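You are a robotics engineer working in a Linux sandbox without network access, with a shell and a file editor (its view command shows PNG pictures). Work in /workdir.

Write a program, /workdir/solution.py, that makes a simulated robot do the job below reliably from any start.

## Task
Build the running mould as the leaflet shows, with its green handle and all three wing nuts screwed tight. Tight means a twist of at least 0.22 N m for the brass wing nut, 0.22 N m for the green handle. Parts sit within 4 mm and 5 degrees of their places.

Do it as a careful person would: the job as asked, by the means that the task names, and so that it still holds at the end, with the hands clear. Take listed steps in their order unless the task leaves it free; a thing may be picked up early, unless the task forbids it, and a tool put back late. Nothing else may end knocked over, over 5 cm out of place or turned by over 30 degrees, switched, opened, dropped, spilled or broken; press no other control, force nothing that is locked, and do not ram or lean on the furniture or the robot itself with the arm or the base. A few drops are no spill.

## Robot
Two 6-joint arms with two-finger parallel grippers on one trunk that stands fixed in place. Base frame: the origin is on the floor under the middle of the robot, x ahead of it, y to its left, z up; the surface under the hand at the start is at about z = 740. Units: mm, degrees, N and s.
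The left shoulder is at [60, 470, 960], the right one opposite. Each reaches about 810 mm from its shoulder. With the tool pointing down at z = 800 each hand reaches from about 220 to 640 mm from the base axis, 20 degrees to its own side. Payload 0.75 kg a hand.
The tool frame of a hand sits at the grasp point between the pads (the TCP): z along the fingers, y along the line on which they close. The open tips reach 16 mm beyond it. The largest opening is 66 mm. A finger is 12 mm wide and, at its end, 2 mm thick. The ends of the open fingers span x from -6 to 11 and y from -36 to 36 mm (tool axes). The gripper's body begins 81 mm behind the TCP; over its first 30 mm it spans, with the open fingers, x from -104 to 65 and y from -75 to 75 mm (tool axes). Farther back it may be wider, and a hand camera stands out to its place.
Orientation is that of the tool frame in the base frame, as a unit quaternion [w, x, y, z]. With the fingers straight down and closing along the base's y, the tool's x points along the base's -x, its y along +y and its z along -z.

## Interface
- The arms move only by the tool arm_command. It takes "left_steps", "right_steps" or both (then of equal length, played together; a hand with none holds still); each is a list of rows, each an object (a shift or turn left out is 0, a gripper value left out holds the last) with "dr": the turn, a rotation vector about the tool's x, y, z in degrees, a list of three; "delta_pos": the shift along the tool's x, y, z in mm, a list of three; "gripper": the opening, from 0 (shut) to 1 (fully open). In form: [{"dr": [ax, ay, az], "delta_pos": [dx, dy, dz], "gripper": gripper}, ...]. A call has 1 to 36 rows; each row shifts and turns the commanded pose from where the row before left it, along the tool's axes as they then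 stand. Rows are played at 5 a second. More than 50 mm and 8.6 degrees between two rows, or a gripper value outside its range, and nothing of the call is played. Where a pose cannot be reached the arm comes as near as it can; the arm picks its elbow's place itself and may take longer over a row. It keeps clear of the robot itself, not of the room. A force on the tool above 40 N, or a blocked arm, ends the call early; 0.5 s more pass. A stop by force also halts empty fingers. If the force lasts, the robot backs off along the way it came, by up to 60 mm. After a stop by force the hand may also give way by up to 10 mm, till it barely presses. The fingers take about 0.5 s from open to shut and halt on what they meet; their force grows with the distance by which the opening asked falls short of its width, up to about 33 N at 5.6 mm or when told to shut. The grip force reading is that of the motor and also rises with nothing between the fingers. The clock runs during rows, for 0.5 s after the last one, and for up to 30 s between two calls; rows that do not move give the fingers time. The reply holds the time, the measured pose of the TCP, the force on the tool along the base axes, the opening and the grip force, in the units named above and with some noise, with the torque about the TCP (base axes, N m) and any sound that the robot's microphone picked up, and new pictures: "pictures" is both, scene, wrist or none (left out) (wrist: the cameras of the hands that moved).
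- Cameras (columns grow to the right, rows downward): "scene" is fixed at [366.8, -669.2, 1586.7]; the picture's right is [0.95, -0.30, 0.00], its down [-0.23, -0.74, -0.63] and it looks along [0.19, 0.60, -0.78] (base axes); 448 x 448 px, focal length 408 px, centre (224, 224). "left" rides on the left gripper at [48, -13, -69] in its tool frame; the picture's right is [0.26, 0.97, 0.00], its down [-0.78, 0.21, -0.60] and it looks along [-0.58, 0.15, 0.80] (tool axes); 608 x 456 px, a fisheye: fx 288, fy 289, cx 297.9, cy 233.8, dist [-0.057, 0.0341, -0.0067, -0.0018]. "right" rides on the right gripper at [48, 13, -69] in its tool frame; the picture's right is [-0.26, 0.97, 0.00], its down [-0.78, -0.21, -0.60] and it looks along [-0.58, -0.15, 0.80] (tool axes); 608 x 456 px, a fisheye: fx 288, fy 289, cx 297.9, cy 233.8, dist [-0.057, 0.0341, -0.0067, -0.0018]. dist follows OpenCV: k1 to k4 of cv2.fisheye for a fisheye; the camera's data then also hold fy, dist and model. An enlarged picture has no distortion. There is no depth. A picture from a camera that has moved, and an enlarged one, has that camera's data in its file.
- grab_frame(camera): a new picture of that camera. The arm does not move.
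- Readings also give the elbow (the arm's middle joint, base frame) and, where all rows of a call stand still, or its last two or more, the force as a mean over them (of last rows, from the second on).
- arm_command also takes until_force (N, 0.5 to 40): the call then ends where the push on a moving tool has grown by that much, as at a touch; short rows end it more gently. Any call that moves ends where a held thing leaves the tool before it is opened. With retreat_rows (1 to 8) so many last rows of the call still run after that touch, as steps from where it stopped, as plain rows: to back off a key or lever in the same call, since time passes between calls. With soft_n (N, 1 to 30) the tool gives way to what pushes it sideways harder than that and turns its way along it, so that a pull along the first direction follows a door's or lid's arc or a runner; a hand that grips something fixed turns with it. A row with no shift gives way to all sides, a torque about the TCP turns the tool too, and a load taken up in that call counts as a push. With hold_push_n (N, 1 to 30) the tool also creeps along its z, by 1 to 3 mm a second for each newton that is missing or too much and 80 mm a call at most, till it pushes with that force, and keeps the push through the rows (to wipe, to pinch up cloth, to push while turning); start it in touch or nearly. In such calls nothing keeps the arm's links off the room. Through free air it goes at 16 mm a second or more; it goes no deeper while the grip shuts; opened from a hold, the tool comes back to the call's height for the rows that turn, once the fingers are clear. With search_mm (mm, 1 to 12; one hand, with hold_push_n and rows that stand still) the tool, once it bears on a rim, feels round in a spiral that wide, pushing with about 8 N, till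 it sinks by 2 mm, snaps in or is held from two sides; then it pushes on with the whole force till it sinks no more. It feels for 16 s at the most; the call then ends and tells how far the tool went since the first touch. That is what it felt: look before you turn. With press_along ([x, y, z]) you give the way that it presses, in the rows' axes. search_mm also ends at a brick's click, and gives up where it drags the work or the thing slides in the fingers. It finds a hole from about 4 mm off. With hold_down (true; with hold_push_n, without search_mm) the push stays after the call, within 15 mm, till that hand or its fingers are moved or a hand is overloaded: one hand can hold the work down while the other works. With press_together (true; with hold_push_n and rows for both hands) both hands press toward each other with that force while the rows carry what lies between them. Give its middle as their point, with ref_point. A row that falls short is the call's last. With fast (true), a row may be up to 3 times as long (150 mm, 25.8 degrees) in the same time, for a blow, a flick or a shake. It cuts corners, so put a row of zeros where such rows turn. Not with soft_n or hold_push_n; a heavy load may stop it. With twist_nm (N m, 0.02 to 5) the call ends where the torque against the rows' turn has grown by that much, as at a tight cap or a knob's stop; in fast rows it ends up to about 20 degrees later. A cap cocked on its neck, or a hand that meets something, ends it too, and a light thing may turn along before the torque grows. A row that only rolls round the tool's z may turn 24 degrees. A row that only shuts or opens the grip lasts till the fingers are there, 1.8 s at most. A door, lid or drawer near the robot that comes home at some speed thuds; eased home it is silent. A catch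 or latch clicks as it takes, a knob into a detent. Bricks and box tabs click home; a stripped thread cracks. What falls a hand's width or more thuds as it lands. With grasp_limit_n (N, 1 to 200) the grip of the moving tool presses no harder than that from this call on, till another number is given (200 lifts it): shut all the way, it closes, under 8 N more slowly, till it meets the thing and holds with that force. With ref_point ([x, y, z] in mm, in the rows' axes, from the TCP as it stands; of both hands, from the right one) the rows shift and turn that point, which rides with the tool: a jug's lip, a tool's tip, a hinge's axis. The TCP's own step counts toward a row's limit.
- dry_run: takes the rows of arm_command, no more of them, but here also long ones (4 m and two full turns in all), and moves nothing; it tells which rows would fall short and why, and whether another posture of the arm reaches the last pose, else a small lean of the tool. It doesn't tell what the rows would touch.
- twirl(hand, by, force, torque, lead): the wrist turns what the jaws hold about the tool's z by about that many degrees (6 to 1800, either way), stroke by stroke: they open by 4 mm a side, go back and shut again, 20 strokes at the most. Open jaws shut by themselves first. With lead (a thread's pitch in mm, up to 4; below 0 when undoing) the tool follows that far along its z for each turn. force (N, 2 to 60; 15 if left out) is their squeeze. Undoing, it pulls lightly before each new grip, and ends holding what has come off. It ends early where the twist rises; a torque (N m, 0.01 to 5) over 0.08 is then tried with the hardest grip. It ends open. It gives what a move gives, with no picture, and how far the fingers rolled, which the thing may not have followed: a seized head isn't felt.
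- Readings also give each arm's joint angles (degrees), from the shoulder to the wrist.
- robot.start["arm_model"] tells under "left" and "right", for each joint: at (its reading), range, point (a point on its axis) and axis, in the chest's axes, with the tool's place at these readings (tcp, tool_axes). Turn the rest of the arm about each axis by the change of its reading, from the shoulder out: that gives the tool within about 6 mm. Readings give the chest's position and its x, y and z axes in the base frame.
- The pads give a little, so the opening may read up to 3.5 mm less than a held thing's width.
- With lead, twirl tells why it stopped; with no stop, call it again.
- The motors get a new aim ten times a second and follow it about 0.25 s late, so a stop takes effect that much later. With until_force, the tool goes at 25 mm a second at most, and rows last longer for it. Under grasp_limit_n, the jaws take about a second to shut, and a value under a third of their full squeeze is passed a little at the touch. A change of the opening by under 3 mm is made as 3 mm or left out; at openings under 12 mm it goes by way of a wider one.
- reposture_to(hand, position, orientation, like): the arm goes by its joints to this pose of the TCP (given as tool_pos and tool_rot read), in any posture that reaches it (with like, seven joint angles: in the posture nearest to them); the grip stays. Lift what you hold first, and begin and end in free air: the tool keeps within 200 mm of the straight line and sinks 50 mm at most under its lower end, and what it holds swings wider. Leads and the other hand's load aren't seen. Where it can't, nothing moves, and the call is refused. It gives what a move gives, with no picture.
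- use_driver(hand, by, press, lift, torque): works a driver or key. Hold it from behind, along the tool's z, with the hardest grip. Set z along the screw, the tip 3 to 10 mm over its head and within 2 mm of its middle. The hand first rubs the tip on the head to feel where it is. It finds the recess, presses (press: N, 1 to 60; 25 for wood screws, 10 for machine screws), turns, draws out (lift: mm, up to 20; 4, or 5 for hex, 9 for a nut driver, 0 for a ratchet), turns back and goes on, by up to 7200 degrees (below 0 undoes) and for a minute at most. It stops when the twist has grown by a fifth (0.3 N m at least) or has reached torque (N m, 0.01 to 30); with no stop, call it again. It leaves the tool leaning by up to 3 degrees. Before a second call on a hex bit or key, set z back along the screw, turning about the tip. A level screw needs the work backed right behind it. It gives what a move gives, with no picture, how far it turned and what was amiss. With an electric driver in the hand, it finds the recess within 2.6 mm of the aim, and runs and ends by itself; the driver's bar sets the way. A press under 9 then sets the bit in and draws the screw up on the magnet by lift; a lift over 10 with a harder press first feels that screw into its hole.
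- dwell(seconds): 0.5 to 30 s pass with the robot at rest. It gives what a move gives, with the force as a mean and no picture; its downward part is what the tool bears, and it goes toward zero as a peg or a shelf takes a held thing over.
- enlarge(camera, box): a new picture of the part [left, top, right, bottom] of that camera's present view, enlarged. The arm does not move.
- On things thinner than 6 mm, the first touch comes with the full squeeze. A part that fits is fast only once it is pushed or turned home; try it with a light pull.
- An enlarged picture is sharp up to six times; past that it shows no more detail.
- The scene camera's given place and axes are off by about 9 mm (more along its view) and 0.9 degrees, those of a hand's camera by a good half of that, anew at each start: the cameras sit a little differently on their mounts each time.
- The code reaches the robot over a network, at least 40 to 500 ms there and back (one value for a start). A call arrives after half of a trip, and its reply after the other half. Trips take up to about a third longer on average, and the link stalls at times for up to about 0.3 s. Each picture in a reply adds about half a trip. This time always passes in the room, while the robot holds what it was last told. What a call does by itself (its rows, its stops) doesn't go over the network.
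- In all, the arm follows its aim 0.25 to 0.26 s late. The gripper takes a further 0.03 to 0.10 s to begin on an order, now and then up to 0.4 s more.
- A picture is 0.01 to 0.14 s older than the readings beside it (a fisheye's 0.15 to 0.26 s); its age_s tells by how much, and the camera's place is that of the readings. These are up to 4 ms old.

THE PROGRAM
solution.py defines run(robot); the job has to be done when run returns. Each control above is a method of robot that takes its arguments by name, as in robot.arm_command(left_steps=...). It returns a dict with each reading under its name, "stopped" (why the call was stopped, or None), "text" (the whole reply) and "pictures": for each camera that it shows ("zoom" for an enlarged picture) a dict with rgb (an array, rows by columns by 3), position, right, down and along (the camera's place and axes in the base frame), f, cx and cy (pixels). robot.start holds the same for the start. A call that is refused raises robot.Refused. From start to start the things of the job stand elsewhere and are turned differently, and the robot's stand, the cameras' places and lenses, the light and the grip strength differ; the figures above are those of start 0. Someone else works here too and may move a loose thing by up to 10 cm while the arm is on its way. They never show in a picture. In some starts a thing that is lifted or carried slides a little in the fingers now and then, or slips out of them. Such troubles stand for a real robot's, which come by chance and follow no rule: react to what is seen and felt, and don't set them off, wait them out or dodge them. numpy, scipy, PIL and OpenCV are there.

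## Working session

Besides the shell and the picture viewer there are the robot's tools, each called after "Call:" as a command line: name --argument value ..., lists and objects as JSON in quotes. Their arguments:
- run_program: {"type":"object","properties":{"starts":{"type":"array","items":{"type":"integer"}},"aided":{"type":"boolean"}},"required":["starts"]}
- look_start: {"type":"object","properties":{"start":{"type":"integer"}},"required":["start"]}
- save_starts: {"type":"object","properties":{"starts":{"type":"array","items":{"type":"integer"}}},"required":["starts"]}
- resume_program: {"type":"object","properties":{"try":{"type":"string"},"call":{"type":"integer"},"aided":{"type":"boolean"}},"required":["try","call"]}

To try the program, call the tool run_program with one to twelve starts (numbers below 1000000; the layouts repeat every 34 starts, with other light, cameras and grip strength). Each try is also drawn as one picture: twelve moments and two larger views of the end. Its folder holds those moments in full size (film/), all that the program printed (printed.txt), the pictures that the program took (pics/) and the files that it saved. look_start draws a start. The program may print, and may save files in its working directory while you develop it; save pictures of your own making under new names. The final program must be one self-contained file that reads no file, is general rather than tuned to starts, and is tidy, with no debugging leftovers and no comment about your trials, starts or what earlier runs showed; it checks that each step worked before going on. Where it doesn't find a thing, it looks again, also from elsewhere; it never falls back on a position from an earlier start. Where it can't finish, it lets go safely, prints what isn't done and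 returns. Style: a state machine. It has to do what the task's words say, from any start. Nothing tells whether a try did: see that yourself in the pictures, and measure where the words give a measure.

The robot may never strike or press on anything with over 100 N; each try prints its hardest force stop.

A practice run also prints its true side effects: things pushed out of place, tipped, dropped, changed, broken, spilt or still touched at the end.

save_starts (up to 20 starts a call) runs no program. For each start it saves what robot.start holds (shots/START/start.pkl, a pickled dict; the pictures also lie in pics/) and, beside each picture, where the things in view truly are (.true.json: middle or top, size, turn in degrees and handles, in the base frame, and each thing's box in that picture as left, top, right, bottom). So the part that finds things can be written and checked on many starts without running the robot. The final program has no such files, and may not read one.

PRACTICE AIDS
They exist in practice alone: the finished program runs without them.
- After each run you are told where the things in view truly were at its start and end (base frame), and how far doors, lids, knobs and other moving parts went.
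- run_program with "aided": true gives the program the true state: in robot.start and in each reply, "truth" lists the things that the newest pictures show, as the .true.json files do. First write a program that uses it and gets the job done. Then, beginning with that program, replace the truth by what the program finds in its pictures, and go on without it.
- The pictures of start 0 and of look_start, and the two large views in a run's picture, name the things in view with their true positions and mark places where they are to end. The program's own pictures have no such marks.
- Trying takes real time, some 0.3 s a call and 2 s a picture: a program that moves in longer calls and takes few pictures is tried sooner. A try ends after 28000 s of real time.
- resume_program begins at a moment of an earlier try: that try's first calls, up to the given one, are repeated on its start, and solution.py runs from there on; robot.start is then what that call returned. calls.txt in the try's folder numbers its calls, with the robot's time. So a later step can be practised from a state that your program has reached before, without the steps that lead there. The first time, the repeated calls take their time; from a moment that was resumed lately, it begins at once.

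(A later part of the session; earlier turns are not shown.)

View /workdir/tmp/nut_zoom.png

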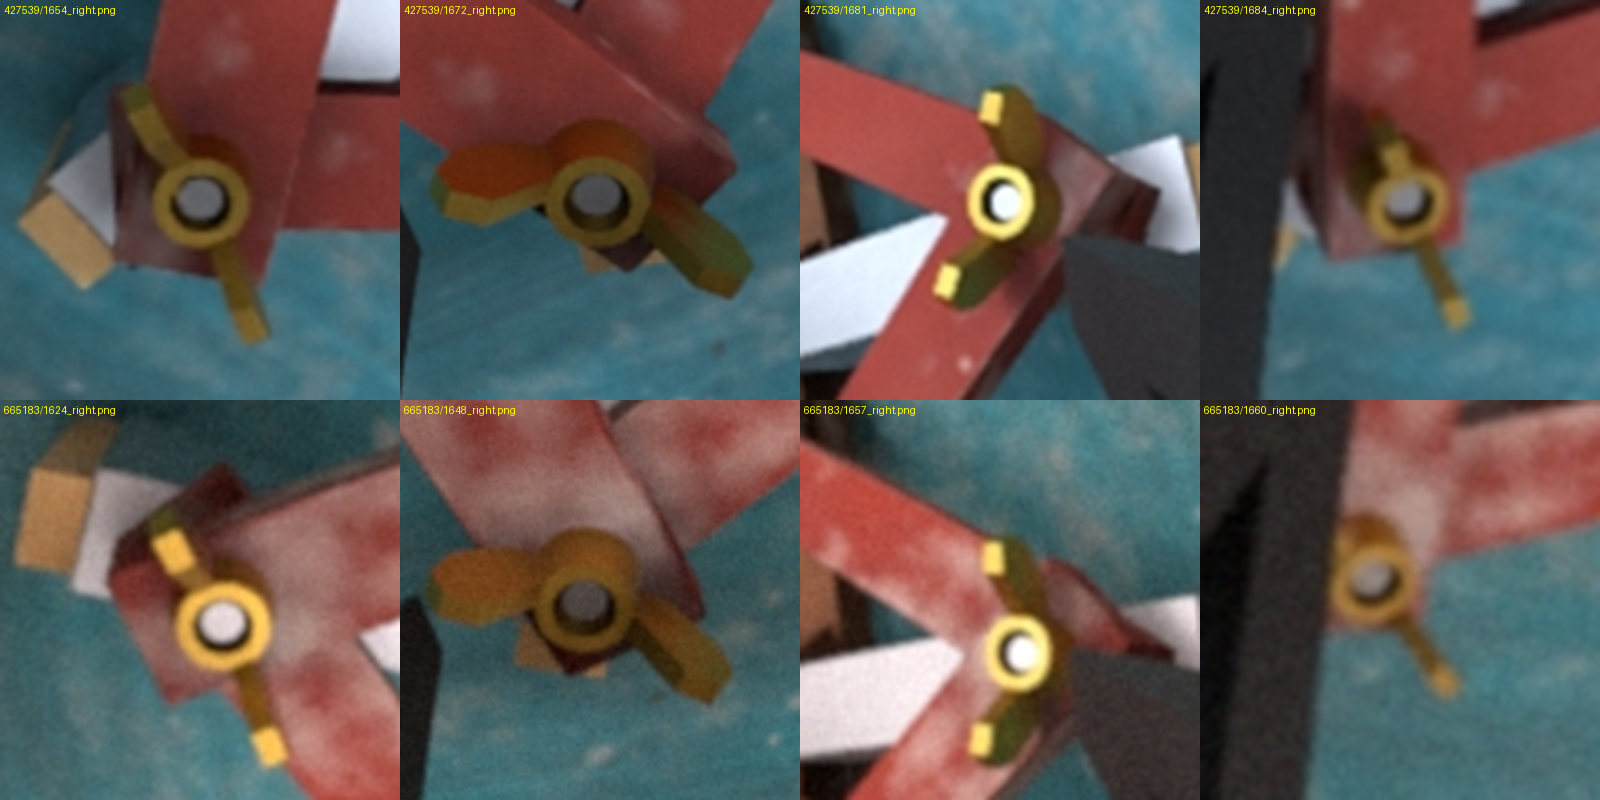

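View /workdir/tmp/fail_356458.png

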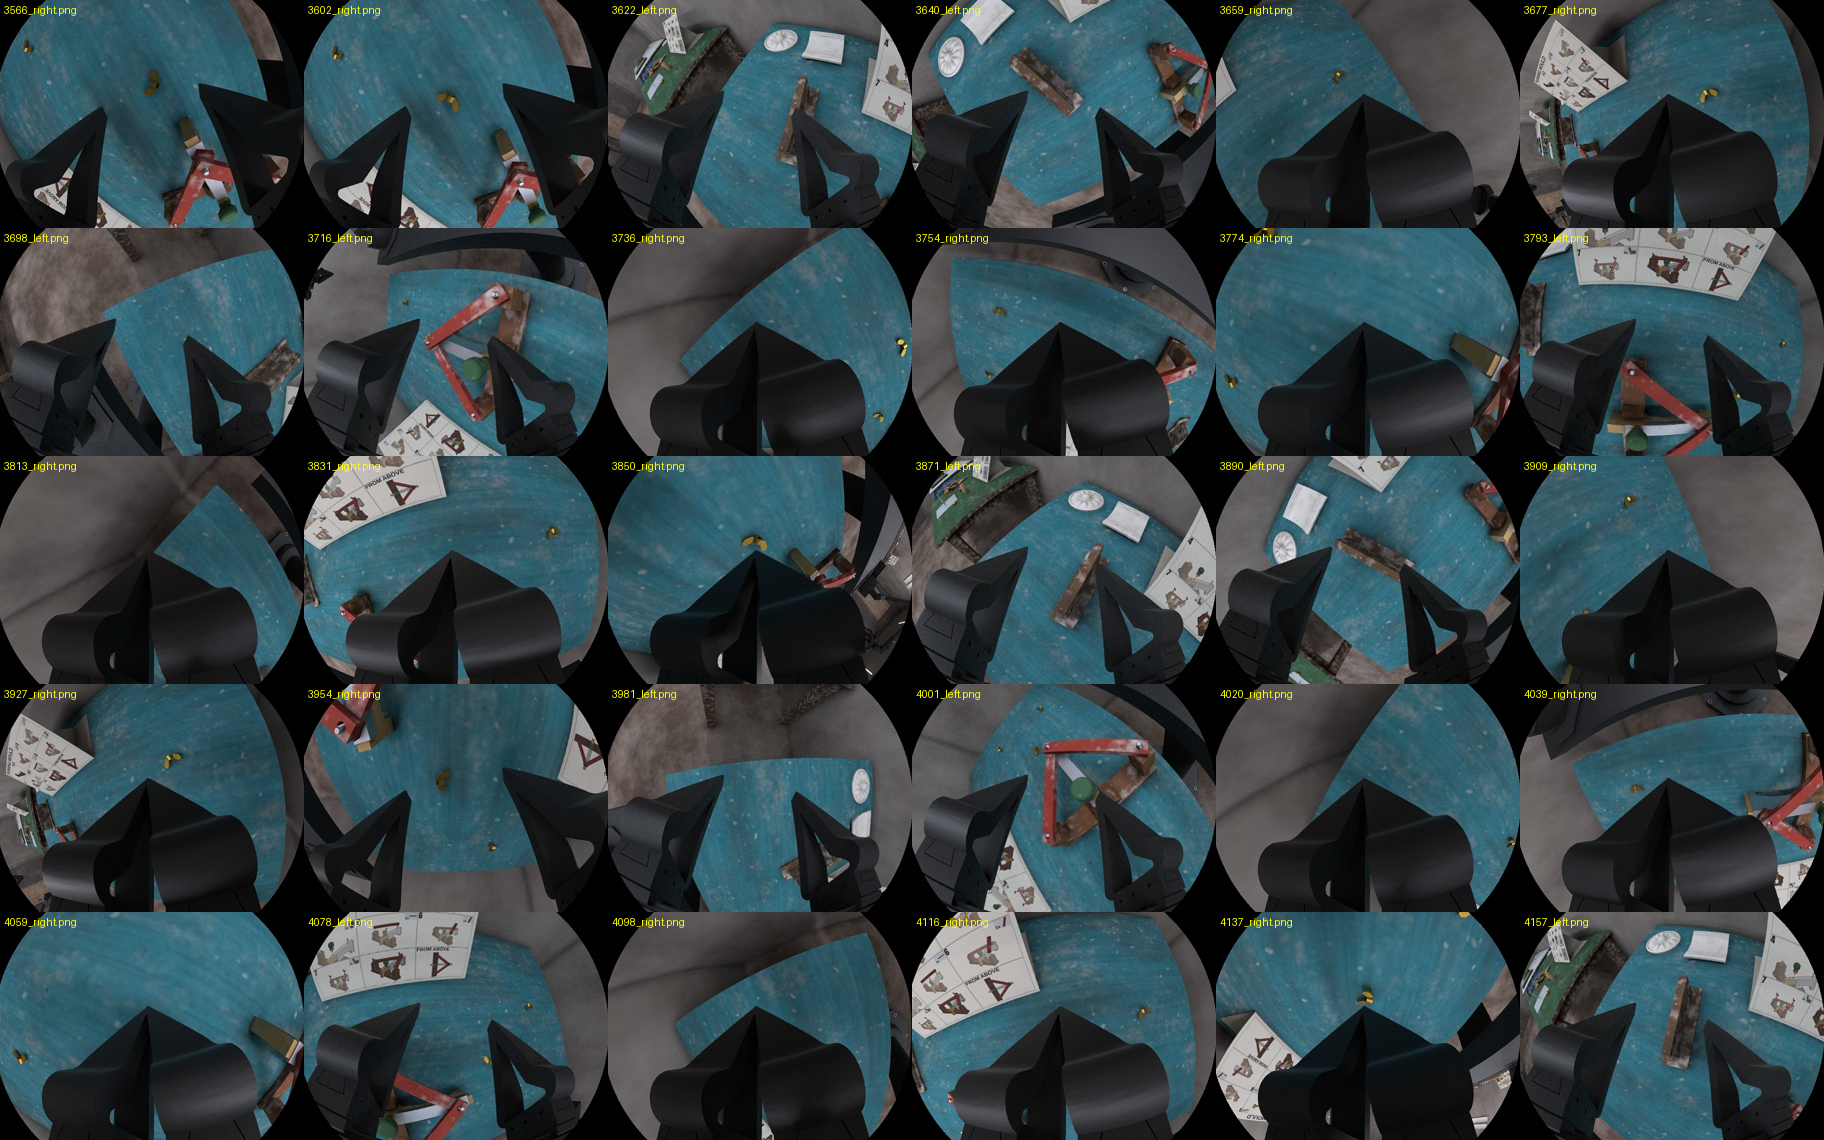

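View /workdir/tmp/fail_film.png

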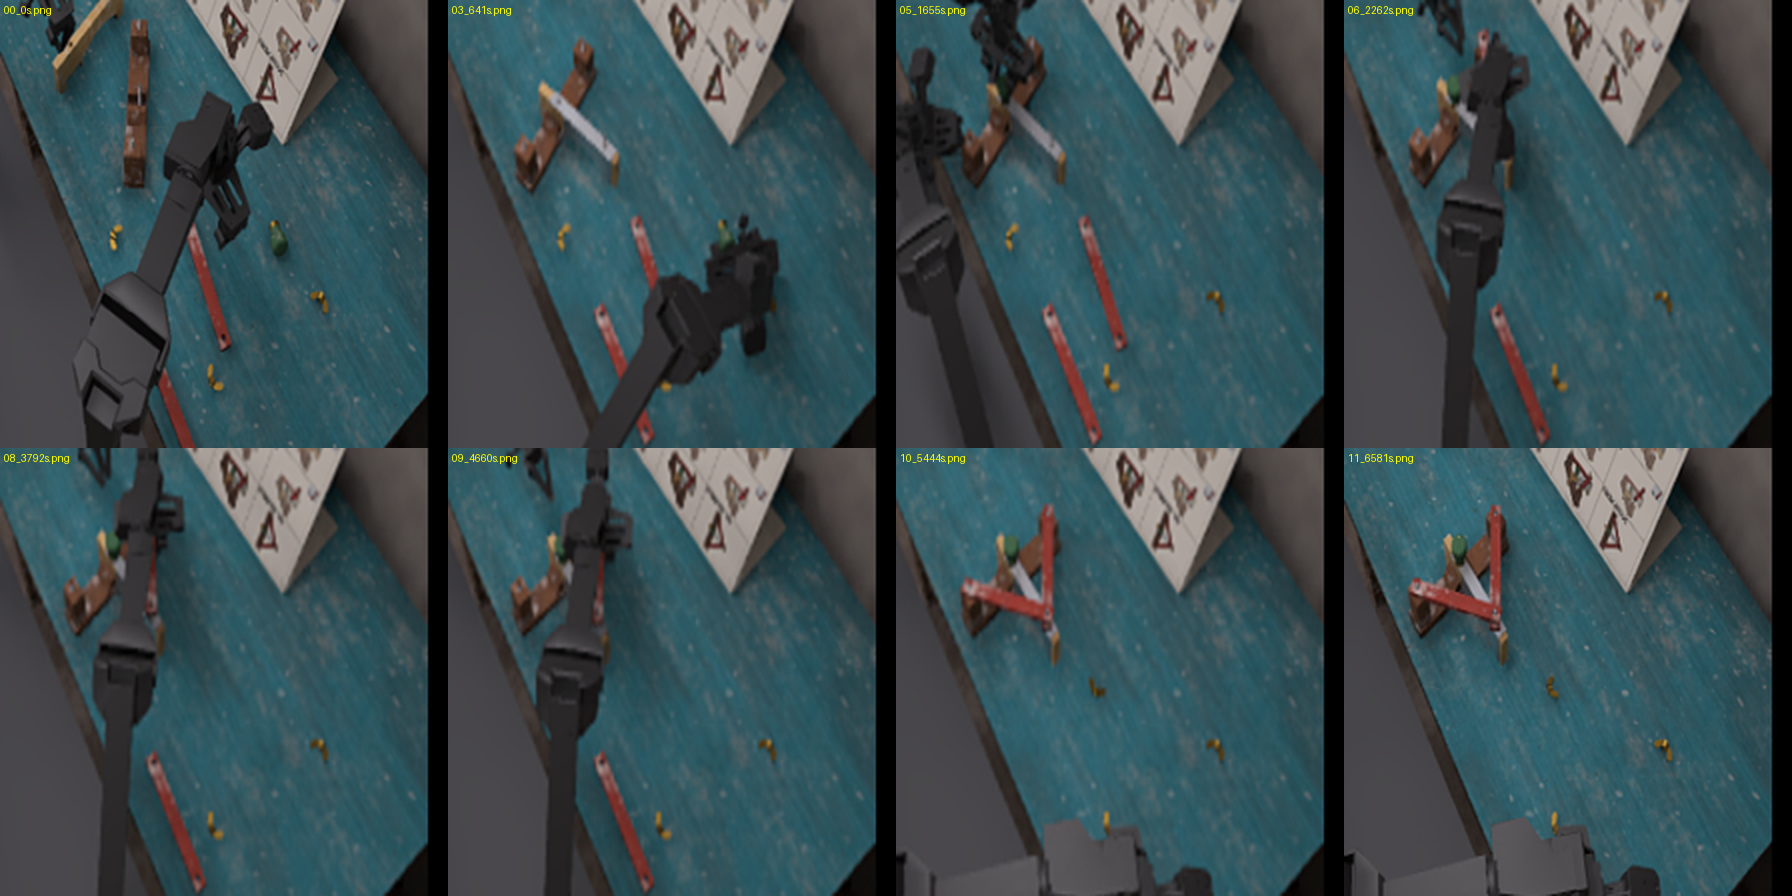

